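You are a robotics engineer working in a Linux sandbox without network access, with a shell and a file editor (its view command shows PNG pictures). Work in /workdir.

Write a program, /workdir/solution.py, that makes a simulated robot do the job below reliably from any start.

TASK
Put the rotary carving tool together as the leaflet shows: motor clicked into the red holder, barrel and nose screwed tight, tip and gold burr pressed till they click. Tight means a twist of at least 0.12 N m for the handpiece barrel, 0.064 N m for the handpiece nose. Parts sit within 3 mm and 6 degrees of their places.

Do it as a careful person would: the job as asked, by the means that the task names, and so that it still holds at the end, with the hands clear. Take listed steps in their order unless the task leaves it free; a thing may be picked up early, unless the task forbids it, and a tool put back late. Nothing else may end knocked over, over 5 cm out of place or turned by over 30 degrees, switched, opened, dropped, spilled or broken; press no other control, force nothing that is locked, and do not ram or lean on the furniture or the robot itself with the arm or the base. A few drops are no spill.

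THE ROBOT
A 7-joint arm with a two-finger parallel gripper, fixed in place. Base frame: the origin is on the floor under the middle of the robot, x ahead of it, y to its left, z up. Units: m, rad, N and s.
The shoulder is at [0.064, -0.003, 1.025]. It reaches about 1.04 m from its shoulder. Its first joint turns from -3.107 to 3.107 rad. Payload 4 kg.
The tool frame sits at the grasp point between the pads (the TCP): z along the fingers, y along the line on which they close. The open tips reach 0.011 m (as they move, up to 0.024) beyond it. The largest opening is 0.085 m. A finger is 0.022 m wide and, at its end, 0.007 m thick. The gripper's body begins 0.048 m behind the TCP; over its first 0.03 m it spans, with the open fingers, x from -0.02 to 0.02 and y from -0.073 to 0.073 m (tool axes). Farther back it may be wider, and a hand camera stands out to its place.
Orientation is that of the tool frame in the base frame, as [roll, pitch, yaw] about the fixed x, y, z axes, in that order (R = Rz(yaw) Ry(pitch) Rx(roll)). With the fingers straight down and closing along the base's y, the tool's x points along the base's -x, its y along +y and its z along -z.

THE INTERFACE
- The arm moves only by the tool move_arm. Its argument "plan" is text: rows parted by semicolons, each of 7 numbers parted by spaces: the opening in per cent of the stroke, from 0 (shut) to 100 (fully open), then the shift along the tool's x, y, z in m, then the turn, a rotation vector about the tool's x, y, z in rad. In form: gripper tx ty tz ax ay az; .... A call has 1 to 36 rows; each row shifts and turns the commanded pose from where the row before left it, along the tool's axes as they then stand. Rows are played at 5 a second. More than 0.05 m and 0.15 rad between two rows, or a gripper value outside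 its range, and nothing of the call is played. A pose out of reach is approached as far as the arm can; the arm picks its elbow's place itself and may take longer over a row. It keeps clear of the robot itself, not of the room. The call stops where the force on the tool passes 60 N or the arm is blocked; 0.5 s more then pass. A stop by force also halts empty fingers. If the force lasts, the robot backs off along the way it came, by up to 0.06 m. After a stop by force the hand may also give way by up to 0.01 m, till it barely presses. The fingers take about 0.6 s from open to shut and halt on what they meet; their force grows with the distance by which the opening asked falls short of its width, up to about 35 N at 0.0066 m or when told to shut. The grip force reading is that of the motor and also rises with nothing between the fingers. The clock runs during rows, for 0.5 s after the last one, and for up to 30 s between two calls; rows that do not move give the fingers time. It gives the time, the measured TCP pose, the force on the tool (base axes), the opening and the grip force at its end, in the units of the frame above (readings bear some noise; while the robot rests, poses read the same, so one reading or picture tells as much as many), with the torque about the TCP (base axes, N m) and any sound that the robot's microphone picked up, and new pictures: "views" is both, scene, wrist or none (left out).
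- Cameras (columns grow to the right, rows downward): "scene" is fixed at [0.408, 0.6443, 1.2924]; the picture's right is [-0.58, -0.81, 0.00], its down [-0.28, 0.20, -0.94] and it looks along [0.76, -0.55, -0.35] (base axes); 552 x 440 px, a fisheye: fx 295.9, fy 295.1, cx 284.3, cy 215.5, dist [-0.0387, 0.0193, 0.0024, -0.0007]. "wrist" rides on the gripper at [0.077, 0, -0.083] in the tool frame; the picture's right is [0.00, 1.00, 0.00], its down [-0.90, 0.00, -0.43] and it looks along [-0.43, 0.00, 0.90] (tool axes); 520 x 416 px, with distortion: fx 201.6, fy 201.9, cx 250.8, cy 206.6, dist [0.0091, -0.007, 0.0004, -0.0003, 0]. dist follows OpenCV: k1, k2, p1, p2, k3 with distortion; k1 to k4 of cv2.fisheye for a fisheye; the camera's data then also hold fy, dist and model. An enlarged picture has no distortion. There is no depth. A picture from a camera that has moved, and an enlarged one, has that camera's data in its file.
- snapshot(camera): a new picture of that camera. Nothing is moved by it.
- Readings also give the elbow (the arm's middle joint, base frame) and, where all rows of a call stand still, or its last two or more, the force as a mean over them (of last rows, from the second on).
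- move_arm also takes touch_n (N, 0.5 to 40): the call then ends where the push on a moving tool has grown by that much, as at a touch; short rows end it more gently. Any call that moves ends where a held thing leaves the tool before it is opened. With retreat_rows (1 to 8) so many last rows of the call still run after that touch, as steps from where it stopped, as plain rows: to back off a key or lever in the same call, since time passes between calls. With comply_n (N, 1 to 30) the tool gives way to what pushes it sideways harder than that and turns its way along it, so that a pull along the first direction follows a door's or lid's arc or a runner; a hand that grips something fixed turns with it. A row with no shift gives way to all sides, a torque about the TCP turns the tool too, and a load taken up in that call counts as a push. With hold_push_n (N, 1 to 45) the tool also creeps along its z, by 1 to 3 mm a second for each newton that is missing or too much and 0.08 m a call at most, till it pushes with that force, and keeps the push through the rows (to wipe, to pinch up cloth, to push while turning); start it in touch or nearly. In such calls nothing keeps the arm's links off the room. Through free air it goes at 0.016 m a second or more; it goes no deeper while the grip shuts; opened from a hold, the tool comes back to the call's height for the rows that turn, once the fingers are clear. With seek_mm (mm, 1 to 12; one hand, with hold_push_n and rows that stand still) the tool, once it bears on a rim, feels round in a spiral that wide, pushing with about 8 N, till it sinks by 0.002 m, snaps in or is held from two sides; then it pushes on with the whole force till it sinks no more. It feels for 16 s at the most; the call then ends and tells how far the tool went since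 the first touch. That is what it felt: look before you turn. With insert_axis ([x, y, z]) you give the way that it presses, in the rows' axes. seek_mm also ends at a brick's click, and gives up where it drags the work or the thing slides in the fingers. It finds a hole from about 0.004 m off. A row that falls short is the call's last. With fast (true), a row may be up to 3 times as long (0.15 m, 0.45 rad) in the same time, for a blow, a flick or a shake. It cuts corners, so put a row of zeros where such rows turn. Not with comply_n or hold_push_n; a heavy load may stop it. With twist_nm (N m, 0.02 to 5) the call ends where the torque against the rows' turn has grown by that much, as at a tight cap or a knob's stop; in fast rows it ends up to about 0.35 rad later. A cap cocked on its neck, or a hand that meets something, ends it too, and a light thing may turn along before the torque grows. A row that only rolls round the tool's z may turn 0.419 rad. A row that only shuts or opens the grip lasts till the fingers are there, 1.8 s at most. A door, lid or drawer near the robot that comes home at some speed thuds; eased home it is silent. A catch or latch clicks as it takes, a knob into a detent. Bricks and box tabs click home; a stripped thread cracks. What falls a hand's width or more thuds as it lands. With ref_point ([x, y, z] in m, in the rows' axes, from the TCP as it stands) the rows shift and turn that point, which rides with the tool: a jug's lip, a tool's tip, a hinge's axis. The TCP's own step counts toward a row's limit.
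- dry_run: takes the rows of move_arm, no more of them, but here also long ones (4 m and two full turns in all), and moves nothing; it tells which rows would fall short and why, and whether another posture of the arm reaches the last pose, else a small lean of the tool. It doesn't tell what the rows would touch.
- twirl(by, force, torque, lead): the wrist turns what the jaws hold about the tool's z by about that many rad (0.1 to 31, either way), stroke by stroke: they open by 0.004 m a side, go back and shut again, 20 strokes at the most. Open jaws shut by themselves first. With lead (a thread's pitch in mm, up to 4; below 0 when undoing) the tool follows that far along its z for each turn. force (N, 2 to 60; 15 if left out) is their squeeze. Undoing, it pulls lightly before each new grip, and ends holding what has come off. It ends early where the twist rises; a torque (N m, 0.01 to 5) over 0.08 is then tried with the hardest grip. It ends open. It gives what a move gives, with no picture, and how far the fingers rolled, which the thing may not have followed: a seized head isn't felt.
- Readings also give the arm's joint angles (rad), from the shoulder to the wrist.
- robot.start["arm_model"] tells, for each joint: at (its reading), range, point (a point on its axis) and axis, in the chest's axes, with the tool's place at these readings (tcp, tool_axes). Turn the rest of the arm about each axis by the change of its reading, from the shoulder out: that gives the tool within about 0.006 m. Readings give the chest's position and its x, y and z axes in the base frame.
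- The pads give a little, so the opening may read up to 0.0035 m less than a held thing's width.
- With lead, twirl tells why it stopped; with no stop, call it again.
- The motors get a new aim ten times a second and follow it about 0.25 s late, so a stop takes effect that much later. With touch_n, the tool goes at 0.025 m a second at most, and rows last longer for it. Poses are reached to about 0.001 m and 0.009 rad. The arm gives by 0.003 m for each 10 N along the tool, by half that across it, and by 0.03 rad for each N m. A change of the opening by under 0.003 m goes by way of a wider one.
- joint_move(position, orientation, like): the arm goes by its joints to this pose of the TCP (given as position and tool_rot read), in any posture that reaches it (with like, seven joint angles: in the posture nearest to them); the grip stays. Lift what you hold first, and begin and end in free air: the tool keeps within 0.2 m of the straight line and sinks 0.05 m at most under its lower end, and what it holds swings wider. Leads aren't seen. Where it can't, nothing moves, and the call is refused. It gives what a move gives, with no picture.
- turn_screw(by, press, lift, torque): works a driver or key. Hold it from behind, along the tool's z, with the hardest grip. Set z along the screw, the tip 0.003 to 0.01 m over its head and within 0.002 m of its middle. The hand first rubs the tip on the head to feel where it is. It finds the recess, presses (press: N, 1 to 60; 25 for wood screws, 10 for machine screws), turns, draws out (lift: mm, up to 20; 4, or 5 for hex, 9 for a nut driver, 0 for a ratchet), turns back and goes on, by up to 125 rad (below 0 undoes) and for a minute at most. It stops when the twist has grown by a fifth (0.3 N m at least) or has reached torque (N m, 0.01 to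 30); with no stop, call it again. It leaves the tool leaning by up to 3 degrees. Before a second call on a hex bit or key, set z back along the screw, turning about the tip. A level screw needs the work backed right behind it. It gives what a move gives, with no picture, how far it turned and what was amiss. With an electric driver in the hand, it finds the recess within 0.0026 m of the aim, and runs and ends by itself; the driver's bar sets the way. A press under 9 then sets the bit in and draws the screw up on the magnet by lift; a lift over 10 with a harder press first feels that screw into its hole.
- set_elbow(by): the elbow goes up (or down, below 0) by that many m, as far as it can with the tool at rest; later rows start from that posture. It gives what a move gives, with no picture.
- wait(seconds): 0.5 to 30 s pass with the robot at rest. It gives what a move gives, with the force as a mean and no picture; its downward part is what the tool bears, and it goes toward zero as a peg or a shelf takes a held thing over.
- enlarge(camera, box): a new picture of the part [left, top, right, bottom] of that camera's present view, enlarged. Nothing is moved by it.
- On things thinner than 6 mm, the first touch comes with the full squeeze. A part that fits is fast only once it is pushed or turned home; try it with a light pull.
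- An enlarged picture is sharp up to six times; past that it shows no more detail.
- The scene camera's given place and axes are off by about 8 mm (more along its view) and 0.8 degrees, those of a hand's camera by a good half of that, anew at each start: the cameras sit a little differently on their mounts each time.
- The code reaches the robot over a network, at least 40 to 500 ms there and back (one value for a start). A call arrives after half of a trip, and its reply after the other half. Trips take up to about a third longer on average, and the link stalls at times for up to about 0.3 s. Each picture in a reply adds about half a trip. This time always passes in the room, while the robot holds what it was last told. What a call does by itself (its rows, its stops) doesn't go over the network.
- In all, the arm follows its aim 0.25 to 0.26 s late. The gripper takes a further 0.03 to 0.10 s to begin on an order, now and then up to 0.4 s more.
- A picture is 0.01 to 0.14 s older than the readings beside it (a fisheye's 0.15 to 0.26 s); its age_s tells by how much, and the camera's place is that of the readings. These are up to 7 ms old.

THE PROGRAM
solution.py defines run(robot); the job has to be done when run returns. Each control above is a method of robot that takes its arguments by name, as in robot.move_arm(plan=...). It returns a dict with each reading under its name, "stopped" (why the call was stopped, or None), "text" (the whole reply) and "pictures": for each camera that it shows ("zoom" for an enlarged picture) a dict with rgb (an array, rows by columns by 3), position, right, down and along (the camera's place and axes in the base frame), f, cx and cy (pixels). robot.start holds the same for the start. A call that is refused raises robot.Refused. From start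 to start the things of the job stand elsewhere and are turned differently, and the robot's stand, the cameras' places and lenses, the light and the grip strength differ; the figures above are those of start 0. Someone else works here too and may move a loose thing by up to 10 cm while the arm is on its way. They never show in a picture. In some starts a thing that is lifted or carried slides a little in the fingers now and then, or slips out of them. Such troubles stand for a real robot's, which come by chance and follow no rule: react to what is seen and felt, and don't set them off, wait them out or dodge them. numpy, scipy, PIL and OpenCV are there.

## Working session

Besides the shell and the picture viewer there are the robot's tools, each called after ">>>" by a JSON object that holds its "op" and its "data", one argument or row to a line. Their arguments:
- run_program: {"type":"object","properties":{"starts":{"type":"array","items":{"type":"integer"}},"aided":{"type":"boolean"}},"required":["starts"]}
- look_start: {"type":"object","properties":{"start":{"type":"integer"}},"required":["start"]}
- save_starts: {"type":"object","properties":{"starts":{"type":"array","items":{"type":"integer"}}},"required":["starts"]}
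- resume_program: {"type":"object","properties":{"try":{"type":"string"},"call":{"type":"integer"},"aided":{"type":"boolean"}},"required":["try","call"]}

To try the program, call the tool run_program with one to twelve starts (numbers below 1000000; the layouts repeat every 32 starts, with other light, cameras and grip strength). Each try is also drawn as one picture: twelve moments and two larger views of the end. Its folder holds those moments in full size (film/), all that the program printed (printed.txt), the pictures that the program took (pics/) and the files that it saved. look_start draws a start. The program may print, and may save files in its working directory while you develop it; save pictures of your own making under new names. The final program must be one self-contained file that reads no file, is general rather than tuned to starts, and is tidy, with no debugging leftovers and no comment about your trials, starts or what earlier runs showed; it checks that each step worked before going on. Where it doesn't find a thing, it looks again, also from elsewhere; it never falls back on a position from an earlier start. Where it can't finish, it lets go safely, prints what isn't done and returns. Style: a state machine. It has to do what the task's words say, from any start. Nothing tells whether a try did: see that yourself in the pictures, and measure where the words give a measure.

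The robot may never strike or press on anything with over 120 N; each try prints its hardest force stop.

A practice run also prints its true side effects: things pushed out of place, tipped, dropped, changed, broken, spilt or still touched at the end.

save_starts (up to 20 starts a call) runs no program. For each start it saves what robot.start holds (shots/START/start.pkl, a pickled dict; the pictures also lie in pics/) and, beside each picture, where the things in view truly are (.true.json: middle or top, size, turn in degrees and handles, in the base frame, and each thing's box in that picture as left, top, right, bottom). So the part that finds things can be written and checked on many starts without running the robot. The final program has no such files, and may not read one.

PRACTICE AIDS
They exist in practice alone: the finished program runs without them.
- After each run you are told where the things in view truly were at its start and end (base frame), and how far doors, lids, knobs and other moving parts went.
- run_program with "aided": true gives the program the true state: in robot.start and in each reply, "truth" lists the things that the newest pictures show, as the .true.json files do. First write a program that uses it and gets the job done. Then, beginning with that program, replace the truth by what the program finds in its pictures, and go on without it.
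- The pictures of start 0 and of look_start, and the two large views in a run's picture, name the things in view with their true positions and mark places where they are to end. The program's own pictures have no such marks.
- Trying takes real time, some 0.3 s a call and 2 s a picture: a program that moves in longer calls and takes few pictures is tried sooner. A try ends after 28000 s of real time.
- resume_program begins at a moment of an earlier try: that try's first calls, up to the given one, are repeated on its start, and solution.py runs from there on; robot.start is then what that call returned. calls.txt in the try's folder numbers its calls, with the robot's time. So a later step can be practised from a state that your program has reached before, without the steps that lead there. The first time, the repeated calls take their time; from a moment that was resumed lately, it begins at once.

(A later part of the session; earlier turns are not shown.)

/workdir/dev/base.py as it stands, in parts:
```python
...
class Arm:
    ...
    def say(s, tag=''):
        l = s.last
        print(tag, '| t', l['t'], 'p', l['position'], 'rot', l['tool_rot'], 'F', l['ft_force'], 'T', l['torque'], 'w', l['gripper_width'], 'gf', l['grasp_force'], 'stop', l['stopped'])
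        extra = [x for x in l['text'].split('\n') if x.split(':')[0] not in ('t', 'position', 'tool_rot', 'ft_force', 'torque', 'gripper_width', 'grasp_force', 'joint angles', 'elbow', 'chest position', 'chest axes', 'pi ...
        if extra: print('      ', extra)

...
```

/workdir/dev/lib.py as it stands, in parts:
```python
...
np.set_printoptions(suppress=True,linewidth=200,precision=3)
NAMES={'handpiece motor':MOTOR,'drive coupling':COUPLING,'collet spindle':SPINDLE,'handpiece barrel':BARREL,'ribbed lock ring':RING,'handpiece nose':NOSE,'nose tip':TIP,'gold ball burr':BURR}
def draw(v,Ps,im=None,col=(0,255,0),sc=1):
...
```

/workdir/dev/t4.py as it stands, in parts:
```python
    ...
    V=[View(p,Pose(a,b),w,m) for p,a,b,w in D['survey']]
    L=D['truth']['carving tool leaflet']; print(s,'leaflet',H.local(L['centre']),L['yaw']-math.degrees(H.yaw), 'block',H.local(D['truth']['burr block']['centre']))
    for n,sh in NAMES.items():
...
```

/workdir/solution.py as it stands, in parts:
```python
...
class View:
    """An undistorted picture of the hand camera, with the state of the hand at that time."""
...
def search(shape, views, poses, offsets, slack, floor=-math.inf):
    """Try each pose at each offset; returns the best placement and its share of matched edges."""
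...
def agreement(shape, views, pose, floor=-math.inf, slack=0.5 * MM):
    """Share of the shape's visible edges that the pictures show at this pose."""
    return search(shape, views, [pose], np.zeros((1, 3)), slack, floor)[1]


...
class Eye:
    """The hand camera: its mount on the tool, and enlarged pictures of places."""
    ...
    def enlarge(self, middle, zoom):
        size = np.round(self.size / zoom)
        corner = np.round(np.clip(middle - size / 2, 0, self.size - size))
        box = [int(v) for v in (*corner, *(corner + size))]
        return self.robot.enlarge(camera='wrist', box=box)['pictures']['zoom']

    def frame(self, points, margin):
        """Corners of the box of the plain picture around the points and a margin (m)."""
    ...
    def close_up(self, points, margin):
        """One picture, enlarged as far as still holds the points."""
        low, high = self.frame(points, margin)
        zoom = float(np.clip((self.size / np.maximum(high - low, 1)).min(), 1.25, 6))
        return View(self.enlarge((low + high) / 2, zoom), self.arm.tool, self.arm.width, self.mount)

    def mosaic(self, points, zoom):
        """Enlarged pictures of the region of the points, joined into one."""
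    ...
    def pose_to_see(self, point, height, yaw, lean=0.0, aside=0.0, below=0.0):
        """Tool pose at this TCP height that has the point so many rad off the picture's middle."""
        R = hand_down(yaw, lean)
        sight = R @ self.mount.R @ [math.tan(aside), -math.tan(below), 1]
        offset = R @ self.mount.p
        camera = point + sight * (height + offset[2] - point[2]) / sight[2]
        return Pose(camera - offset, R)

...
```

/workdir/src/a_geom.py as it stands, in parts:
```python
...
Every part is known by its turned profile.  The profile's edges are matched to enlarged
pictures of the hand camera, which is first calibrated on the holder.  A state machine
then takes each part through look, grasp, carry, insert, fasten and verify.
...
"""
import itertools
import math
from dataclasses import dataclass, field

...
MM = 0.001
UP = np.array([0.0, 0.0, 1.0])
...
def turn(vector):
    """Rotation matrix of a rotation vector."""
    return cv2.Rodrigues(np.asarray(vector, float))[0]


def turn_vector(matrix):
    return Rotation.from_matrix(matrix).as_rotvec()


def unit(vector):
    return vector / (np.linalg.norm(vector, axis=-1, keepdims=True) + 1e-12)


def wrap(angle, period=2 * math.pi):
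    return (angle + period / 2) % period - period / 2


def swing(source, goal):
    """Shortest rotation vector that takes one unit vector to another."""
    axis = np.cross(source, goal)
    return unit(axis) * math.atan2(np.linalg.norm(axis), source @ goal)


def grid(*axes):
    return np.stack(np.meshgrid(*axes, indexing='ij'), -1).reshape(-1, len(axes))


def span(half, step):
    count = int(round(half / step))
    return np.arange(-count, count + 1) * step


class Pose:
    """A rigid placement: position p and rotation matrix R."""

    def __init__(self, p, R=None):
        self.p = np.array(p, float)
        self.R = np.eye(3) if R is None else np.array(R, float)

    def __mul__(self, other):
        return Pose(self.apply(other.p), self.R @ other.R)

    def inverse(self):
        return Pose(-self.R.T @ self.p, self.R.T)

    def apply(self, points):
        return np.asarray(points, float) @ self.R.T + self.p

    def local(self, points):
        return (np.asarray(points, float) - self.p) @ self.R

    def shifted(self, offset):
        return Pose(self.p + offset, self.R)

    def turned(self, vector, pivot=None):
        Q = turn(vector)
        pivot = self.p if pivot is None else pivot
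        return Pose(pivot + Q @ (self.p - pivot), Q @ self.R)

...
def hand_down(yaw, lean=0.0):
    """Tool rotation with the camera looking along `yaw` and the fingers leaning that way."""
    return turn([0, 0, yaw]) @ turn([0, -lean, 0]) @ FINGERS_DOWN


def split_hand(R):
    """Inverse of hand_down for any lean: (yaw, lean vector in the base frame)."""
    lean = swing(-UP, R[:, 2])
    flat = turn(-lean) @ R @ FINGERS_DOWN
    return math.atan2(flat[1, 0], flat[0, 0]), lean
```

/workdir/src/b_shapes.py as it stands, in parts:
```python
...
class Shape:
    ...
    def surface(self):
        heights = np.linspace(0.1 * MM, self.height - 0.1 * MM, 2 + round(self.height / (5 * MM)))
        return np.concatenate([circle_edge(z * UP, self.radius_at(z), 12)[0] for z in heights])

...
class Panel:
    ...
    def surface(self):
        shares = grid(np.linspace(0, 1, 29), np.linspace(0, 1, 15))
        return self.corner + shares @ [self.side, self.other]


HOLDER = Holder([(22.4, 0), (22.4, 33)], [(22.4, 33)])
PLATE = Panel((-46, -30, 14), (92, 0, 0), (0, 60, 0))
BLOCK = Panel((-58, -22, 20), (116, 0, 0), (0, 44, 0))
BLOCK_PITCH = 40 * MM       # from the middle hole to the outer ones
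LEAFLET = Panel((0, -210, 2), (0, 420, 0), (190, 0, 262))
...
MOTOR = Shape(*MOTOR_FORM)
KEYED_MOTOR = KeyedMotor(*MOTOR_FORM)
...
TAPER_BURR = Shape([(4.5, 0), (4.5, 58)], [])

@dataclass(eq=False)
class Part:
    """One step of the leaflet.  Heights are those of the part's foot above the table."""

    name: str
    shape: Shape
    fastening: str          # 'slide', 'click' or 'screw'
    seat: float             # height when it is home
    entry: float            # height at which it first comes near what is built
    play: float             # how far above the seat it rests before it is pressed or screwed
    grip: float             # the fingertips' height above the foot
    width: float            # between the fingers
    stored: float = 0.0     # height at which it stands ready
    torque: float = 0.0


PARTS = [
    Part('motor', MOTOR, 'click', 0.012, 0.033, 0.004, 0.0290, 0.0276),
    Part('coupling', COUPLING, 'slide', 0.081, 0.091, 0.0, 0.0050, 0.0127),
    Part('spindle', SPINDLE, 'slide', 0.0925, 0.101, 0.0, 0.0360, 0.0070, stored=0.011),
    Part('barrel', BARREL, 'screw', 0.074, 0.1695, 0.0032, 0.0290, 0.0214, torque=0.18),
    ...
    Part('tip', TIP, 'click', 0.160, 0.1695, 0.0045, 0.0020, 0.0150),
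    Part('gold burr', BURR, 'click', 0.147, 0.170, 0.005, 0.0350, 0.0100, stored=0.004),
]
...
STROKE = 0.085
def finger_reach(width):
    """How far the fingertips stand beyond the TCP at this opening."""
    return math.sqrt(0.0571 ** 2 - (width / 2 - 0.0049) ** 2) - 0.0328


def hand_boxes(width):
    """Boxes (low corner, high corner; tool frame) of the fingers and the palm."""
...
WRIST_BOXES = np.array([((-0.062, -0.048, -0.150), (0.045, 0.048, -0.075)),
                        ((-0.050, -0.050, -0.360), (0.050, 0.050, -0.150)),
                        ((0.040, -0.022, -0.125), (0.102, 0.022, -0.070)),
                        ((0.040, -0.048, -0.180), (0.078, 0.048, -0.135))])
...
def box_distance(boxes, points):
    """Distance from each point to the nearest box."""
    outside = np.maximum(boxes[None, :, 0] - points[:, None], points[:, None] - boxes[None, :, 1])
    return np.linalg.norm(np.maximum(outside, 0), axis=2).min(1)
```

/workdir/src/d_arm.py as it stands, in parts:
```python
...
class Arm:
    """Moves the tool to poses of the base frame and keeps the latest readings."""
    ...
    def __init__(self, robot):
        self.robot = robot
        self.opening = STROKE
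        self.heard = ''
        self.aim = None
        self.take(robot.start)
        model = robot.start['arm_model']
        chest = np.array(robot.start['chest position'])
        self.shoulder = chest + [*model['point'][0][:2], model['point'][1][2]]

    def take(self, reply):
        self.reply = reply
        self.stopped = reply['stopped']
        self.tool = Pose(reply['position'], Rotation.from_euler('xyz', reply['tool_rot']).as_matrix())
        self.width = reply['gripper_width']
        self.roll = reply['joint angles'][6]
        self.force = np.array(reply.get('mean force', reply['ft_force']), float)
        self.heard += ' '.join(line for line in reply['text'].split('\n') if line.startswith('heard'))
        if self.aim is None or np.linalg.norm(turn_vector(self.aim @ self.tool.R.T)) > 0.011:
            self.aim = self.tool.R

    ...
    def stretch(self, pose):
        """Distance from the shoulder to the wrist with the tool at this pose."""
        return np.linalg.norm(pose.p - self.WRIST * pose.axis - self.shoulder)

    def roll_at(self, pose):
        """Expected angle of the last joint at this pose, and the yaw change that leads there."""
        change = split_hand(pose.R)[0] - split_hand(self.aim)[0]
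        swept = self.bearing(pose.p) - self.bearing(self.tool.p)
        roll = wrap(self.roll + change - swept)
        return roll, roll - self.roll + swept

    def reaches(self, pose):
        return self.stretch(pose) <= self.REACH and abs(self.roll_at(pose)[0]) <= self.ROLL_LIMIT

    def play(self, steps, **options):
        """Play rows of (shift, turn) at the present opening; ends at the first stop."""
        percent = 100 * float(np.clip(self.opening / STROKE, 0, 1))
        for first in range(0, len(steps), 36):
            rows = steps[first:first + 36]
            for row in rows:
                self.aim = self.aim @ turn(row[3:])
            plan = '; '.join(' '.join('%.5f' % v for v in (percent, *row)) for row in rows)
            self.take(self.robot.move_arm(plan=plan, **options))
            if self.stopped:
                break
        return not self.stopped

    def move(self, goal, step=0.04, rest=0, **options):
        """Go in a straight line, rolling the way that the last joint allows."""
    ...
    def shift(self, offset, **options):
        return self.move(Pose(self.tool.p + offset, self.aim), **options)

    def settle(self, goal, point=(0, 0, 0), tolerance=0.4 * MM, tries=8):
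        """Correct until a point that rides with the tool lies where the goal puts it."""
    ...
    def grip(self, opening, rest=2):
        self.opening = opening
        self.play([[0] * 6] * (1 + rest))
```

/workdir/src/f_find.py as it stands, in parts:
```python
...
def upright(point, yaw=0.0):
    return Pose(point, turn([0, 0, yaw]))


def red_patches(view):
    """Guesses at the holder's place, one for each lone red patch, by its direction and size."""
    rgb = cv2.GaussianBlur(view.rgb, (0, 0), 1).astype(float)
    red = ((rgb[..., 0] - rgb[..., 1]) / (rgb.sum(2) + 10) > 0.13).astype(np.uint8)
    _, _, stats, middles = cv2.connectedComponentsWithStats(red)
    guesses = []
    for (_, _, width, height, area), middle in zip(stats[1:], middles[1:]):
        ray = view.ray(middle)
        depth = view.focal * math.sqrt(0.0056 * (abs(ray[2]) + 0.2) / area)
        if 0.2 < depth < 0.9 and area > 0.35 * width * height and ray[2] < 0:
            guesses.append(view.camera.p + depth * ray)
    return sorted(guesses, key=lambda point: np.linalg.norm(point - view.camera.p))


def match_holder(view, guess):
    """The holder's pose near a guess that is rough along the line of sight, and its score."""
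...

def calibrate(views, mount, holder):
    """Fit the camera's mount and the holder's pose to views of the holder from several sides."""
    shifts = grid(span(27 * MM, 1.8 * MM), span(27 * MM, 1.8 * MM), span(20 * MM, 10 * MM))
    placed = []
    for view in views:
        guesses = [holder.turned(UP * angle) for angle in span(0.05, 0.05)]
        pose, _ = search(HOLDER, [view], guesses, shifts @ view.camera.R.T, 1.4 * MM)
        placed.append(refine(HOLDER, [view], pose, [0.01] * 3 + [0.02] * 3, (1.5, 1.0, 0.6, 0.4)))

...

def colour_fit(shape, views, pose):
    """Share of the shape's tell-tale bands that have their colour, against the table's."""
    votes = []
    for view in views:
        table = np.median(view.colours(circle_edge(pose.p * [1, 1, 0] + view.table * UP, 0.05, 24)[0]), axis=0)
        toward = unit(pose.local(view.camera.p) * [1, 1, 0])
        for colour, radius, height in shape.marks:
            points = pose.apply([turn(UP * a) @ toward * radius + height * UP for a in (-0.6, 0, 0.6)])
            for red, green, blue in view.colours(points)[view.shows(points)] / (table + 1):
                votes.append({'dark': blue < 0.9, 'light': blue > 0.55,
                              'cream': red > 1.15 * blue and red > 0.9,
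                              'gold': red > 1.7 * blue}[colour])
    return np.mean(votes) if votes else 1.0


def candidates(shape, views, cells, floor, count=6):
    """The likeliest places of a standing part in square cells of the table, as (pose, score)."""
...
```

```bash
cd /workdir && python3 - <<'E'
p='/workdir/src/f_find.py'; s=open(p).read()
s=s.replace('0.0056 *','0.0045 *')
s=s.replace('def colour_fit(shape, views, pose):','def colour_fit(shape, views, pose, level):').replace('view.table * UP','level * UP')
open(p,'w').write(s)
E
cat > src/g_scene.py <<'E'


class Scene:
    """Where the holder, the leaflet, the block and the parts are."""

    DEPTH, WIDTH = 0.24, 0.288      # half sizes of the searched area around the holder
    FOUND = 0.2                     # least score of a part in a survey

    def __init__(self, holder, shoulder):
        self.holder = holder
        self.table = holder.p[2]
        away = holder.R[:, 1] * np.sign(holder.R[:, 1] @ (holder.p - shoulder))
        self.frame = upright(holder.p, math.atan2(away[1], away[0]))
        self.leaflet = self.frame * Pose([0.17, 0, 0])
        self.block = None
        self.places = {}
        self.built = {}

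    def area(self):
        return self.frame.apply(grid([-self.DEPTH, self.DEPTH], [-self.WIDTH, self.WIDTH], [0, 0.05]))

    def on_axis(self, height):
        return self.holder.shifted(UP * height)

    def stack_top(self):
        return self.table + max([HOLDER.height] + [p.seat + p.shape.height for p in self.built])

    def floor(self, part):
        """Below this height the block hides the part where it is stored."""
        return self.table + BLOCK.height + MM if part.stored else -math.inf

    def find_leaflet(self, views):
        offsets = grid(span(0.08, 2.5 * MM), span(0.07, 2.5 * MM), [0]) @ self.frame.R.T
        guesses = [(self.frame * Pose([0.21, 0, 0])).turned(UP * a) for a in span(0.21, 0.014)]
        pose, score = search(LEAFLET, views, guesses, offsets, 2.5 * MM)
        if score > self.FOUND:
            self.leaflet = pose
        return score

    def find_block(self, views, hole):
        offsets = grid(span(4 * MM, MM), span(4 * MM, MM), [0])
        guesses = [upright([hole[0], hole[1], self.table], yaw) * Pose([BLOCK_PITCH, 0, 0])
                   for yaw in np.arange(0, 2 * math.pi, 0.03)]
        self.block, score = search(BLOCK, views, guesses, offsets, 1.5 * MM)
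        return score

    def is_open_table(self, point):
        beside_plate = (np.abs(self.holder.local(point)[:2]) > np.abs(PLATE.corner[:2]) + 2 * MM).any()
        before, along = self.leaflet.local(point)[:2]
        return beside_plate and (before < 0 or abs(along) > LEAFLET.side[1] / 2)

    def update(self, views):
        """Find the leaflet, every loose part and the block anew."""
        self.find_leaflet(views)
        cells = self.frame.apply(grid(span(self.DEPTH, 0.048), span(self.WIDTH, 0.048), [0]))
        options = []
        for part in (part for part in PARTS if part not in self.built):
            for pose, score in candidates(part.shape, views, cells + UP * part.stored, self.floor(part)):
                score *= 0.5 + 0.5 * colour_fit(part.shape, views, pose, self.table)
                if score > self.FOUND and self.is_open_table(pose.p):
                    options.append((score, part, pose))
        self.options = options
        self.places = {}
        for _, part, pose in sorted(options, key=lambda option: -option[0]):
            if part not in self.places and all(
                    np.linalg.norm((pose.p - there.p)[:2]) > part.shape.radius + other.shape.radius
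                    for other, there in self.places.items()):
                self.places[part] = pose
        for part, pose in self.places.items():
            if part.stored:
                self.find_block(views, pose.p)
                break

    def obstacles(self, skip):
        """Points on everything but the part `skip`."""
        things = [(HOLDER, self.holder), (PLATE, self.holder), (LEAFLET, self.leaflet)]
        things += [(part.shape, pose) for part, pose in {**self.places, **self.built}.items() if part is not skip]
        if self.block:
            things += [(BLOCK, self.block), (TAPER_BURR, self.block)]
        return np.concatenate([pose.apply(shape.surface()) for shape, pose in things])


# ---------------------------------------------------------------- choosing hand poses

PAD_PIVOT = 5 * MM          # back from the fingertips; here the pads cross the part's axis


def grasp_pose(part, place, yaw, lean):
    """Tool pose that holds the standing part at its grip height."""
    R = hand_down(yaw, lean)
    height = part.grip + PAD_PIVOT * math.cos(lean) + max(0.0, 0.011 * abs(math.sin(lean)) - MM)
    return Pose(place.apply(UP * height) - R[:, 2] * (finger_reach(part.width) - PAD_PIVOT), R)


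def clearance(pose, opening, obstacles):
    """Least distance between the hand and the obstacles on the way straight down to the pose."""
    near = obstacles[np.linalg.norm((obstacles - pose.p)[:, :2], axis=1) < 0.25]
    boxes = np.concatenate([hand_boxes(opening), WRIST_BOXES])
    return min(box_distance(boxes, pose.local(near - UP * rise)).min(initial=1.0) for rise in (0, 0.025, 0.05))


def choose(arm, poses, opening, obstacles, rise):
    """Index of the pose that is in reach, also `rise` higher, clear, upright and soon reached."""
    options = [(2 * np.linalg.norm(split_hand(pose.R)[1]) + 0.04 * abs(arm.roll_at(pose)[1]), k)
               for k, pose in enumerate(poses)
               if arm.reaches(pose) and arm.reaches(pose.shifted(UP * rise))]
    best = (math.inf, None)
    for cost, k in sorted(options):
        if cost >= best[0]:
            break
        gap = clearance(poses[k], opening, obstacles)
        if gap > 2 * MM:
            best = min(best, (cost + 100 * max(0.0, 0.016 - gap), k))
    return best[1]
E
cat > src/h_job.py <<'E'


# ---------------------------------------------------------------- the state machine

class Trouble(Exception):
    """The job cannot go on."""


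class Job:
    """Each state is a method that does its work, checks it and returns the next state."""

    CLEAR = 0.10            # height over the table above which nothing loose stands
    SLACK = 0.016           # how much wider than a part the fingers come down
    SEEN = 0.25             # least score of a part in a close-up

    def __init__(self, robot):
        self.robot = robot
        self.arm = Arm(robot)
        self.eye = Eye(robot, self.arm)
        self.holder = None
        self.scene = None
        self.part = PARTS[0]
        self.held = None        # the part's pose in the tool frame
        self.stance = None      # yaw and lean of the planned grasp
        self.views = []
        self.target = None      # the part's pose when it is home
        self.tries = collections.Counter()

    def run(self):
        state = self.find_holder
        try:
            while state:
                state = state()
        except (Trouble, self.robot.Refused) as trouble:
            self.give_up(trouble)

    def count(self, what, limit):
        """Note one more attempt at something for the present part; returns the earlier ones."""
        self.tries[self.part, what] += 1
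        if self.tries[self.part, what] > limit:
            raise Trouble(f'could not {what} ({self.part.name})')
        return self.tries[self.part, what] - 1

    # -- moving about

    def hang(self):
        """How far the fingers or the held part reach below the TCP."""
        foot = (self.arm.tool.R @ self.held.p)[2] if self.held else 0.0
        return max(0.028, -foot)

    def travel(self, goal):
        """Go up, over everything on the table and down to the goal."""
        arm = self.arm
        clear = self.scene.table + self.CLEAR + self.hang()
        height = max(clear, self.scene.stack_top() + 0.012 + self.hang(), goal.p[2])
        legs = [arm.within_reach(Pose(arm.tool.p, arm.aim), level) for level in (clear, height)
                if level > arm.tool.p[2] + 3 * MM]
        legs += [arm.within_reach(goal, height), goal]
        return all(arm.move(leg) for leg in legs[:-1]) and arm.move(goal, step=0.025, rest=4)

    def viewpoint(self, point, height, yaw, lean=0.0, aside=0.0, below=0.0):
        """The reachable pose nearest to this way of looking at the point."""
        poses = (self.eye.pose_to_see(point, height, yaw + change, lean + more, aside, below)
                 for more in (0, 0.15, 0.3) for change in sorted(span(1.5, 0.1), key=abs))
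        pose = next(filter(self.arm.reaches, poses), None)
        if pose is None:
            raise Trouble('a place to look from is out of reach')
        return pose

    def look_at(self, pose, shape, margin):
        return self.eye.close_up(pose.apply([UP * 0, UP * shape.height]), shape.radius + margin)

    # -- states

    def find_holder(self):
        arm = self.arm
        for bearing, reach in ((0, 0.42), (0.3, 0.48), (-0.3, 0.48), (0.9, 0.42), (-0.9, 0.42)):
            point = arm.shoulder + upright([0, 0, 0], bearing).apply([reach, 0, 0.07])
            arm.move(Pose(point, hand_down(bearing - 0.35)), rest=4)
            for guess in red_patches(self.eye.close_up(arm.tool.p, 1.0))[:4]:
                self.holder, score = match_holder(self.eye.close_up(guess, 0.075), guess)
                if score > 0.5:
                    return self.calibrate
        raise Trouble('the red holder is not to be seen')

    def calibrate(self):
        self.count('calibrate the camera', 2)
        middle = self.holder.p + 0.02 * UP
        views = []
        for yaw, lean, height, aside in ((-0.9, 0, 0.19, 0.6), (-0.5, 0, 0.19, -0.6), (-0.5, 0.3, 0.13, 0),
                                         (-1.7, 0, 0.13, 0), (-3.0, -0.25, 0.14, 0), (-4.5, 0, 0.13, 0),
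                                         (-5.6, 0, 0.23, 0)):
            self.arm.move(self.viewpoint(middle, self.holder.p[2] + height,
                                         self.arm.bearing(middle) + yaw, lean, aside), rest=4)
            views.append(self.eye.close_up(middle, 0.058))
        mount, holder = fit_mount(views, self.eye.mount, self.holder)
        if np.median([agreement(HOLDER, [view], holder) for view in views]) < 0.5:
            return self.find_holder
        self.eye.mount = mount
        self.scene = Scene(holder, self.arm.shoulder)
        return self.survey

    def survey(self):
        """Find all loose things; each further survey for a part looks from other sides."""
        scene, arm = self.scene, self.arm
        attempt = self.count('find the part', 6)
        arm.opening = STROKE
        views = []
        for yaw in ((0.4, -0.4), (-0.9, 0.9), (-0.2, -1.6))[attempt % 3]:
            self.travel(self.viewpoint(scene.holder.p, scene.table + 0.31, scene.frame.yaw + yaw, 0.15, 0, 0.35))
            views.append(self.eye.mosaic(scene.area(), 2.8))
        scene.update(views)
        return self.approach if self.part in scene.places else self.survey

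    def shape(self):
        return KEYED_MOTOR if self.part.shape is MOTOR else self.part.shape

    def locate(self, views, place, within):
        """Fit the part near the place where it is thought to stand."""
        shape, floor = self.shape(), self.scene.floor(self.part)
        yaws = span(math.pi / 6, 0.04) if shape is KEYED_MOTOR else [0]
        offsets = grid(span(within, 0.6 * MM), span(within, 0.6 * MM), [0])
        pose, _ = search(shape, views, [place.turned(UP * yaw) for yaw in yaws], offsets, 0.6 * MM, floor)
        tilt = 0.03 if self.part.stored else 0
        pose = refine(shape, views, pose, [2 * MM, 2 * MM, 0, tilt, tilt, 0.05], floor=floor)
        return pose, agreement(shape, views, pose, floor)

    def approach(self):
        part, scene, arm = self.part, self.scene, self.arm
        self.count('get near the part', 10)
        if part not in scene.places:
            return self.survey
        place, opening = scene.places[part], part.width + self.SLACK
        stances = grid(np.arange(0, 2 * math.pi, 0.13), span(0.48, 0.08))
        poses = [grasp_pose(part, place, *stance) for stance in stances]
        rise = max(0.0, scene.table + self.CLEAR - place.p[2])
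        best = choose(arm, poses, opening, scene.obstacles(part), rise)
        if best is None:
            return self.survey
        self.stance = stances[best]
        arm.opening = opening
        self.travel(poses[best].shifted(UP * max(rise - part.grip, part.shape.height - part.grip + 0.015)))
        self.views = [self.look_at(place, part.shape, 0.022)]
        scene.places[part], score = self.locate(self.views, place, 0.009)
        if score < self.SEEN or colour_fit(part.shape, self.views, scene.places[part], scene.table) < 0.4:
            return self.survey
        return self.grasp

    def grasp(self):
        part, scene, arm = self.part, self.scene, self.arm
        self.count('grasp the part', 7)
        goal = grasp_pose(part, scene.places[part], *self.stance)
        arm.move(goal.shifted(UP * (arm.tool.p[2] - goal.p[2])))
        if not arm.move(goal.shifted(UP * 3 * MM), step=0.005, rest=3, touch_n=4):
            return self.survey
        view = self.look_at(scene.places[part], part.shape, 0.008)
        place, _ = self.locate(self.views + [view], scene.places[part], 1.2 * MM)
        if agreement(part.shape, [view], place, scene.floor(part)) < self.SEEN:
            return self.survey
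        arm.settle(grasp_pose(part, place, *self.stance), tolerance=0.6 * MM)
        arm.grip(0.0)
        if not self.is_holding():
            arm.grip(part.width + self.SLACK)
            return self.survey
        self.held = between_pads(arm.tool.inverse() * place)
        del scene.places[part]
        return self.carry

    def is_holding(self):
        return -3.8 * MM < self.arm.width - self.part.width < 2 * MM

    def tool_for(self, pose):
        """Tool poses that put the held part at the pose, for the turns about its axis that fit."""
        step = math.pi / 3 if self.part.shape is MOTOR else math.pi / 24
        return [pose.turned(UP * yaw) * self.held.inverse() for yaw in np.arange(0, 2 * math.pi - 0.01, step)]

    def carry(self):
        part, scene, arm = self.part, self.scene, self.arm
        arm.shift(UP * 0.025, step=0.006)
        poses = self.tool_for(scene.on_axis(part.seat))
        rise = part.entry - part.seat + 0.008
        best = choose(arm, poses, part.width + self.SLACK, scene.obstacles(part, stack=False), rise)
        if best is None:
            raise Trouble(f'the hand cannot get the {part.name} to the holder')
        if self.is_holding():
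            self.travel(poses[best].shifted(UP * rise))
        return self.align if self.is_holding() else self.recover

    def align(self):
        """Measure the part in the fingers and what it goes onto, and bring them into line."""
        part, scene, arm = self.part, self.scene, self.arm
        self.count('line the part up', 12)
        if not self.is_holding():
            return self.recover
        expected = arm.tool * self.held
        view = self.look_at(expected, part.shape, 0.014)
        pose, score = fit_held(self.shape(), view, expected)
        if score < self.SEEN:
            return self.align
        self.held = arm.tool.inverse() * pose
        goal = min(self.tool_for(scene.on_axis(part.entry + 3 * MM)),
                   key=lambda tool: np.linalg.norm(turn_vector(tool.R @ arm.aim.T)))
        arm.settle(goal, self.held.p)
        return self.insert if self.is_holding() else self.recover

    def depth(self):
        """How far the held part's foot is above its seat."""
        return self.arm.tool.apply(self.held.p)[2] - self.scene.table - self.part.seat

    def insert(self):
        part, arm = self.part, self.arm
        attempt = self.count('get the part in', 5)
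        arm.heard = ''
        for _ in range(3):
            before = self.depth()
            arm.push(6, 1.2 + (before - part.play) / 0.016)
            if self.depth() < part.play + 1.5 * MM or before - self.depth() < 2 * MM:
                break
        if self.depth() > part.play + 1.5 * MM and attempt >= 1:
            arm.push(10, 1.0, seek_mm=3)
        if not self.is_holding():
            return self.recover
        if self.depth() > part.play + 1.5 * MM:
            arm.shift(UP * (part.entry - part.seat + 0.008 - self.depth()), step=0.006, rest=3)
            return self.align
        return {'click': self.press, 'screw': self.screw, 'slide': self.release}[part.fastening]

    def press(self):
        for force in (18, 26, 34):
            self.arm.push(force, 1.6)
            if 'snap' in self.arm.heard:
                break
        return self.release

    def let_go(self, opening):
        self.arm.push(1, 1.2)
        self.arm.grip(opening)
        self.held = None

    def screw(self):
        part, scene, arm = self.part, self.scene, self.arm
        self.count('screw the part tight', 3)
        if self.held:
            self.let_go(part.width + 0.008)
        place = scene.on_axis(part.seat + part.play)
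        arm.settle(grasp_pose(part, place, split_hand(arm.aim)[0], 0.0))
        for _ in range(4):
            arm.twirl(by=25, force=20, torque=part.torque, lead=1.0)
            if arm.stopped:
                break
        return self.release

    def release(self):
        if self.held:
            self.let_go(self.part.width + self.SLACK)
        self.arm.opening = 0.06
        self.arm.shift(UP * 0.012, step=0.004, rest=4)
        return self.verify

    def verify(self):
        part, scene = self.part, self.scene
        seat = scene.on_axis(part.seat)
        view = self.look_at(seat, part.shape, 0.012)
        floor = seat.p[2] + part.sunk
        offsets = grid(span(MM, 0.5 * MM), span(MM, 0.5 * MM), np.arange(-4 * MM, 0.03, 0.5 * MM))
        pose, score = search(part.shape, [view], [seat], offsets, 0.5 * MM, floor)
        pose = refine(part.shape, [view], pose, [2 * MM, 2 * MM, 2 * MM, 0.01, 0.01, 0], floor=floor)
        scene.built[part] = seat
        if part is PARTS[-1]:
            return self.finish
        self.part = PARTS[len(scene.built)]
        return self.approach

    def recover(self):
        """The part has left the fingers: get clear and look for it."""
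        self.held = None
        self.arm.grip(self.part.width + self.SLACK)
        return self.survey

    def finish(self):
        scene = self.scene
        self.arm.opening = STROKE
        self.travel(self.viewpoint(scene.holder.p, scene.table + 0.31, scene.frame.yaw - 0.4, 0.15))
        print('The carving tool is put together.')

    def give_up(self, trouble):
        done = self.scene.built if self.scene else ()
        print(f'Stopped: {trouble}. Not done:', ', '.join(part.name for part in PARTS if part not in done))


def run(robot):
    Job(robot).run()
E
python3 - <<'E'
p='/workdir/src/f_find.py'; s=open(p).read()
s=s.replace('def calibrate(','def fit_mount(')
s+='''

def between_pads(held):
    """A pose in the tool frame, set straight and centred as the closing pads leave it."""
    axis = unit(held.axis * [1, 0, 1])
    return Pose(held.p * [1, 0, 1], turn(swing(held.axis, axis)) @ held.R)


def fit_held(shape, view, expected):
    """The pose of the part in the fingers, which may have slid or swung there, and its score."""
    axes = view.tool.R
    kept = refine(shape, [view], expected, [MM, MM, 0.05 * MM, 0.01, 0.03, 0.03], axes=axes)
    return kept, agreement(shape, [view], kept)
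'''
open(p,'w').write(s)
p='/workdir/src/g_scene.py'; s=open(p).read()
s=s.replace('''    def obstacles(self, skip):
        """Points on everything but the part `skip`."""
        things = [(HOLDER, self.holder), (PLATE, self.holder), (LEAFLET, self.leaflet)]
        things += [(part.shape, pose) for part, pose in {**self.places, **self.built}.items() if part is not skip]
''','''    def obstacles(self, skip, stack=True):
        """Points on everything but the part `skip`, with or without the holder and what is in it."""
        things = [(PLATE, self.holder), (LEAFLET, self.leaflet)]
        things += [(part.shape, pose) for part, pose in self.places.items() if part is not skip]
        if stack:
            things += [(HOLDER, self.holder)] + [(part.shape, pose) for part, pose in self.built.items()]
''')
open(p,'w').write(s)
p='/workdir/src/a_geom.py'; s=open(p).read()
s=s.replace('import itertools\n','import collections\n').replace('dataclass, field','dataclass')
open(p,'w').write(s)
p='/workdir/src/b_shapes.py'; s=open(p).read()
s=s.replace("    torque: float = 0.0\n","    sunk: float = -1.0      # how much of it is hidden when it is home\n    torque: float = 0.0\n")
s=s.replace("0.0290, 0.0276)","0.0290, 0.0276, sunk=0.022)").replace("stored=0.011)","stored=0.011, sunk=0.009)").replace("stored=0.004)","stored=0.004, sunk=0.024)")
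open(p,'w').write(s)
p='/workdir/src/d_arm.py'; s=open(p).read()
s=s.replace('''    def play(self''','''    def within_reach(self, pose, height):
        """The pose raised to this height, and drawn toward the shoulder as far as needed."""
        pose = pose.shifted(UP * (height - pose.p[2]))
        inward = unit((self.shoulder - pose.p) * [1, 1, 0])
        poses = [pose.shifted(inward * way) for way in np.arange(0, 0.2, 0.004)]
        return next((pose for pose in poses if self.stretch(pose) <= self.REACH), poses[-1])

    def play(self''')
s+='''
    def push(self, force, seconds, **options):
        """Creep straight down until the tool pushes with this force."""
        rows = [[0] * 6] * int(np.clip(5 * seconds, 2, 36))
        down = [float(v) for v in self.tool.R.T @ -UP]
        return self.play(rows, hold_push_n=force, insert_axis=down, **options)

    def twirl(self, **options):
        self.take(self.robot.twirl(**options))
        self.aim, self.opening = self.tool.R, self.width
'''
open(p,'w').write(s)
E
cat > dev/hook.py <<'E'


# ---- development hooks
import pickle, time, traceback, zlib
np.set_printoptions(suppress=True, linewidth=200, precision=2)
LOG = []; NOW = {'job': None, 'state': '', 'truth': {}}
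TRUE = dict(zip([p.name for p in PARTS], ['handpiece motor', 'drive coupling', 'collet spindle', 'handpiece barrel', 'ribbed lock ring', 'handpiece nose', 'nose tip', 'gold ball burr']))
def say(*a):
    with open('log.txt', 'a') as f: print(*a, file=f)
_vi = View.__init__
def _view(self, picture, tool, width, mount):
    _vi(self, picture, tool, width, mount); j = NOW['job']; self.id = len(LOG)
    pic = {k: picture[k] for k in ('f', 'cx', 'cy')}; pic['png'] = cv2.imencode('.png', picture['rgb'])[1]
    LOG.append(dict(pic=pic, tool=(tool.p, tool.R), width=width, mount=(mount.p, mount.R), state=NOW['state'], part=j.part.name,
                    held=j.held and (j.held.p, j.held.R), truth=dict(NOW['truth']), fits=[]))
View.__init__ = _view
def _truth(reply):
    for t in reply.get('truth') or []: NOW['truth'][t['name']] = t
_en = Eye.enlarge
def _enlarge(self, middle, zoom):
    size = np.round(self.size / zoom); corner = np.round(np.clip(middle - size / 2, 0, self.size - size))
    r = self.robot.enlarge(camera='wrist', box=[int(v) for v in (*corner, *(corner + size))]); _truth(r); return r['pictures']['zoom']
Eye.enlarge = _enlarge
SH = {id(v): k for k, v in list(globals().items()) if isinstance(v, (Shape, Panel))}
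_rf = refine
def refine(shape, views, pose, *a, **k):
    out = _rf(shape, views, pose, *a, **k)
    if NOW['state'] not in ('survey', 'calibrate', 'find_holder'):
        j = NOW['job']; t = NOW['truth'].get(TRUE[j.part.name]); v = views[-1]; fl = k.get('floor', -math.inf)
        LOG[v.id]['fits'].append((SH.get(id(shape)), out.p, out.R, fl))
        say('      fit', v.id, SH.get(id(shape)), 'moved(tool)', (out.p - pose.p) @ v.tool.R * 1e3, 'tilt', out.axis[:2] * 57.3, 'rel holder', (out.p - j.scene.holder.p) * 1e3, 'score %.2f' % agreement(shape, [v], out, fl),
            *(['| true err', (out.apply(UP * shape.height / 2) - t['centre']) * 1e3, 'tilt', t['tilt'], 'dyaw %.1f' % wrap(math.degrees(out.yaw) - t['yaw'], 60)] if t else []))
    return out
_pl = Arm.play
def _play(self, steps, **o):
    p0 = self.tool.p; self.heard, h = '', self.heard
    ok = _pl(self, steps, **o); j = NOW['job']
    if o or self.stopped or self.heard:
        say('      play', len(steps), {k: v for k, v in o.items() if k != 'insert_axis'}, 'went', (self.tool.p - p0) * 1e3, 'F', self.force, 'w %.4f' % self.width,
            *(['foot', (self.tool.apply(j.held.p) - j.scene.on_axis(j.part.seat).p) * 1e3] if j.held else []), self.stopped or '', self.heard)
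    self.heard = h + self.heard
    return ok
Arm.play = _play
_tw = Arm.twirl
def _twirl(self, **o):
    p0 = self.tool.p; _tw(self, **o)
    say('      twirl', o, 'went', (self.tool.p - p0) * 1e3, [l for l in self.reply['text'].split('\n') if l.split(':')[0] not in ('position', 'tool_rot', 'grasp_force', 'joint angles', 'elbow', 'chest position', 'chest axes', 'pictures')])
Arm.twirl = _twirl
_up = Scene.update
def _update(self, views):
    _up(self, views)
    for p in PARTS:
        if p in self.built: continue
        t = NOW['truth'].get(TRUE[p.name]); q = self.places.get(p)
        say('      seen', p.name, q and q.p * 1e3, np.array(sorted([o[0] for o in self.options if o[1] is p])[::-1]), *(['err', (q.apply(UP * p.shape.height / 2) - t['centre']) * 1e3] if t and q else [t and (t['centre'], t['tilt'])]))
    say('      leaflet', self.leaflet.apply([0.0965, 0, 0]) * 1e3, NOW['truth'].get('carving tool leaflet', {}).get('centre'), 'block', self.block and self.block.p * 1e3, NOW['truth'].get('burr block', {}).get('centre'))
Scene.update = _update
def _state(name):
    f = getattr(Job, name)
    def g(self):
        NOW['state'] = name; a = self.arm
        say('%s %s t=%.0f' % (name.upper(), self.part.name, a.reply['t']), 'tool', a.tool.p * 1e3, 'j', np.array(a.reply['joint angles']), 'w %.4f' % a.width, *(['stance', self.stance] if name == 'grasp' else []))
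        SEQ.append(name[:3] if name != 'approach' else '|' + self.part.name)
        return f(self)
    setattr(Job, name, g)
SEQ = []
for _n in STATES_ if 'STATES_' in globals() else 'find_holder calibrate survey approach grasp carry align insert press screw release verify recover finish set_down turn_over regrip inspect'.split():
    if hasattr(Job, _n): _state(_n)
def run(robot):
    job = NOW['job'] = Job(robot); t0 = time.process_time()
    try: job.run()
    except Exception: say(traceback.format_exc()); print(traceback.format_exc()[-600:])
    print(' '.join(SEQ).replace('gra car ali ins', '*').replace(' rel ver', '.'), 'cpu %.0f' % (time.process_time() - t0))
    s = job.scene
    pickle.dump(dict(log=LOG, mount=(job.eye.mount.p, job.eye.mount.R), holder=s and (s.holder.p, s.holder.R)), open('d.pkl', 'wb'))
E
cat > dev/mk.sh <<'E'
cd /workdir; cat src/[a-h]_*.py > final.py; if [ "$1" = final ]; then cp final.py solution.py; else cat final.py dev/hook.py $@ > solution.py; fi; python3 -c "exec(open('/workdir/solution.py').read())"
E
sh dev/mk.sh
```

```text
(no output)
```

>>> {"op": "run_program", "data": {
  "starts": [0],
  "aided": true
}}

```text
start 0: the program ran to its end; ended at 680 s after 289 calls; force stops 0; side effects: none; picture: runs/019_start0/film.png
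truly, at the start (base frame, m): drive coupling middle [0.508, 0.068, 0.75], turned 66.0 degrees; collet spindle middle [0.725, -0.024, 0.789], turned -96.0 degrees; ribbed lock ring middle [0.555, -0.123, 0.755], turned -167.0 degrees; handpiece motor middle [0.629, -0.109, 0.779], turned -70.0 degrees; handpiece barrel middle [0.61, 0.105, 0.764], turned 12.0 degrees; handpiece nose middle [0.604, 0.01, 0.765], turned -7.0 degrees; nose tip middle [0.792, 0.129, 0.745], turned -67.0 degrees
truly, at the end (base frame, m): collet spindle middle [0.68, 0.08, 0.871], turned -98.0 degrees; ribbed lock ring middle [0.68, 0.081, 0.839], turned -169.0 degrees; handpiece motor middle [0.68, 0.08, 0.792], turned -92.0 degrees; handpiece barrel middle [0.68, 0.08, 0.838], turned 13.0 degrees; handpiece nose middle [0.68, 0.08, 0.879], turned -9.0 degrees; nose tip middle [0.68, 0.08, 0.905], turned -67.0 degrees; gold ball burr middle [0.68, 0.08, 0.915], turned -100.0 degrees; blue taper burr middle [0.721, -0.064, 0.771], turned -98.0 degrees; burr block middle [0.721, -0.064, 0.75], turned -98.0 degrees
The carving tool is put together.
fin cal sur |motor * ali ins pre. |coupling *. |spindle *. |barrel * scr. |lock ring *. |nose * scr. |tip * pre. |gold burr * pre. fin cpu 69
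```

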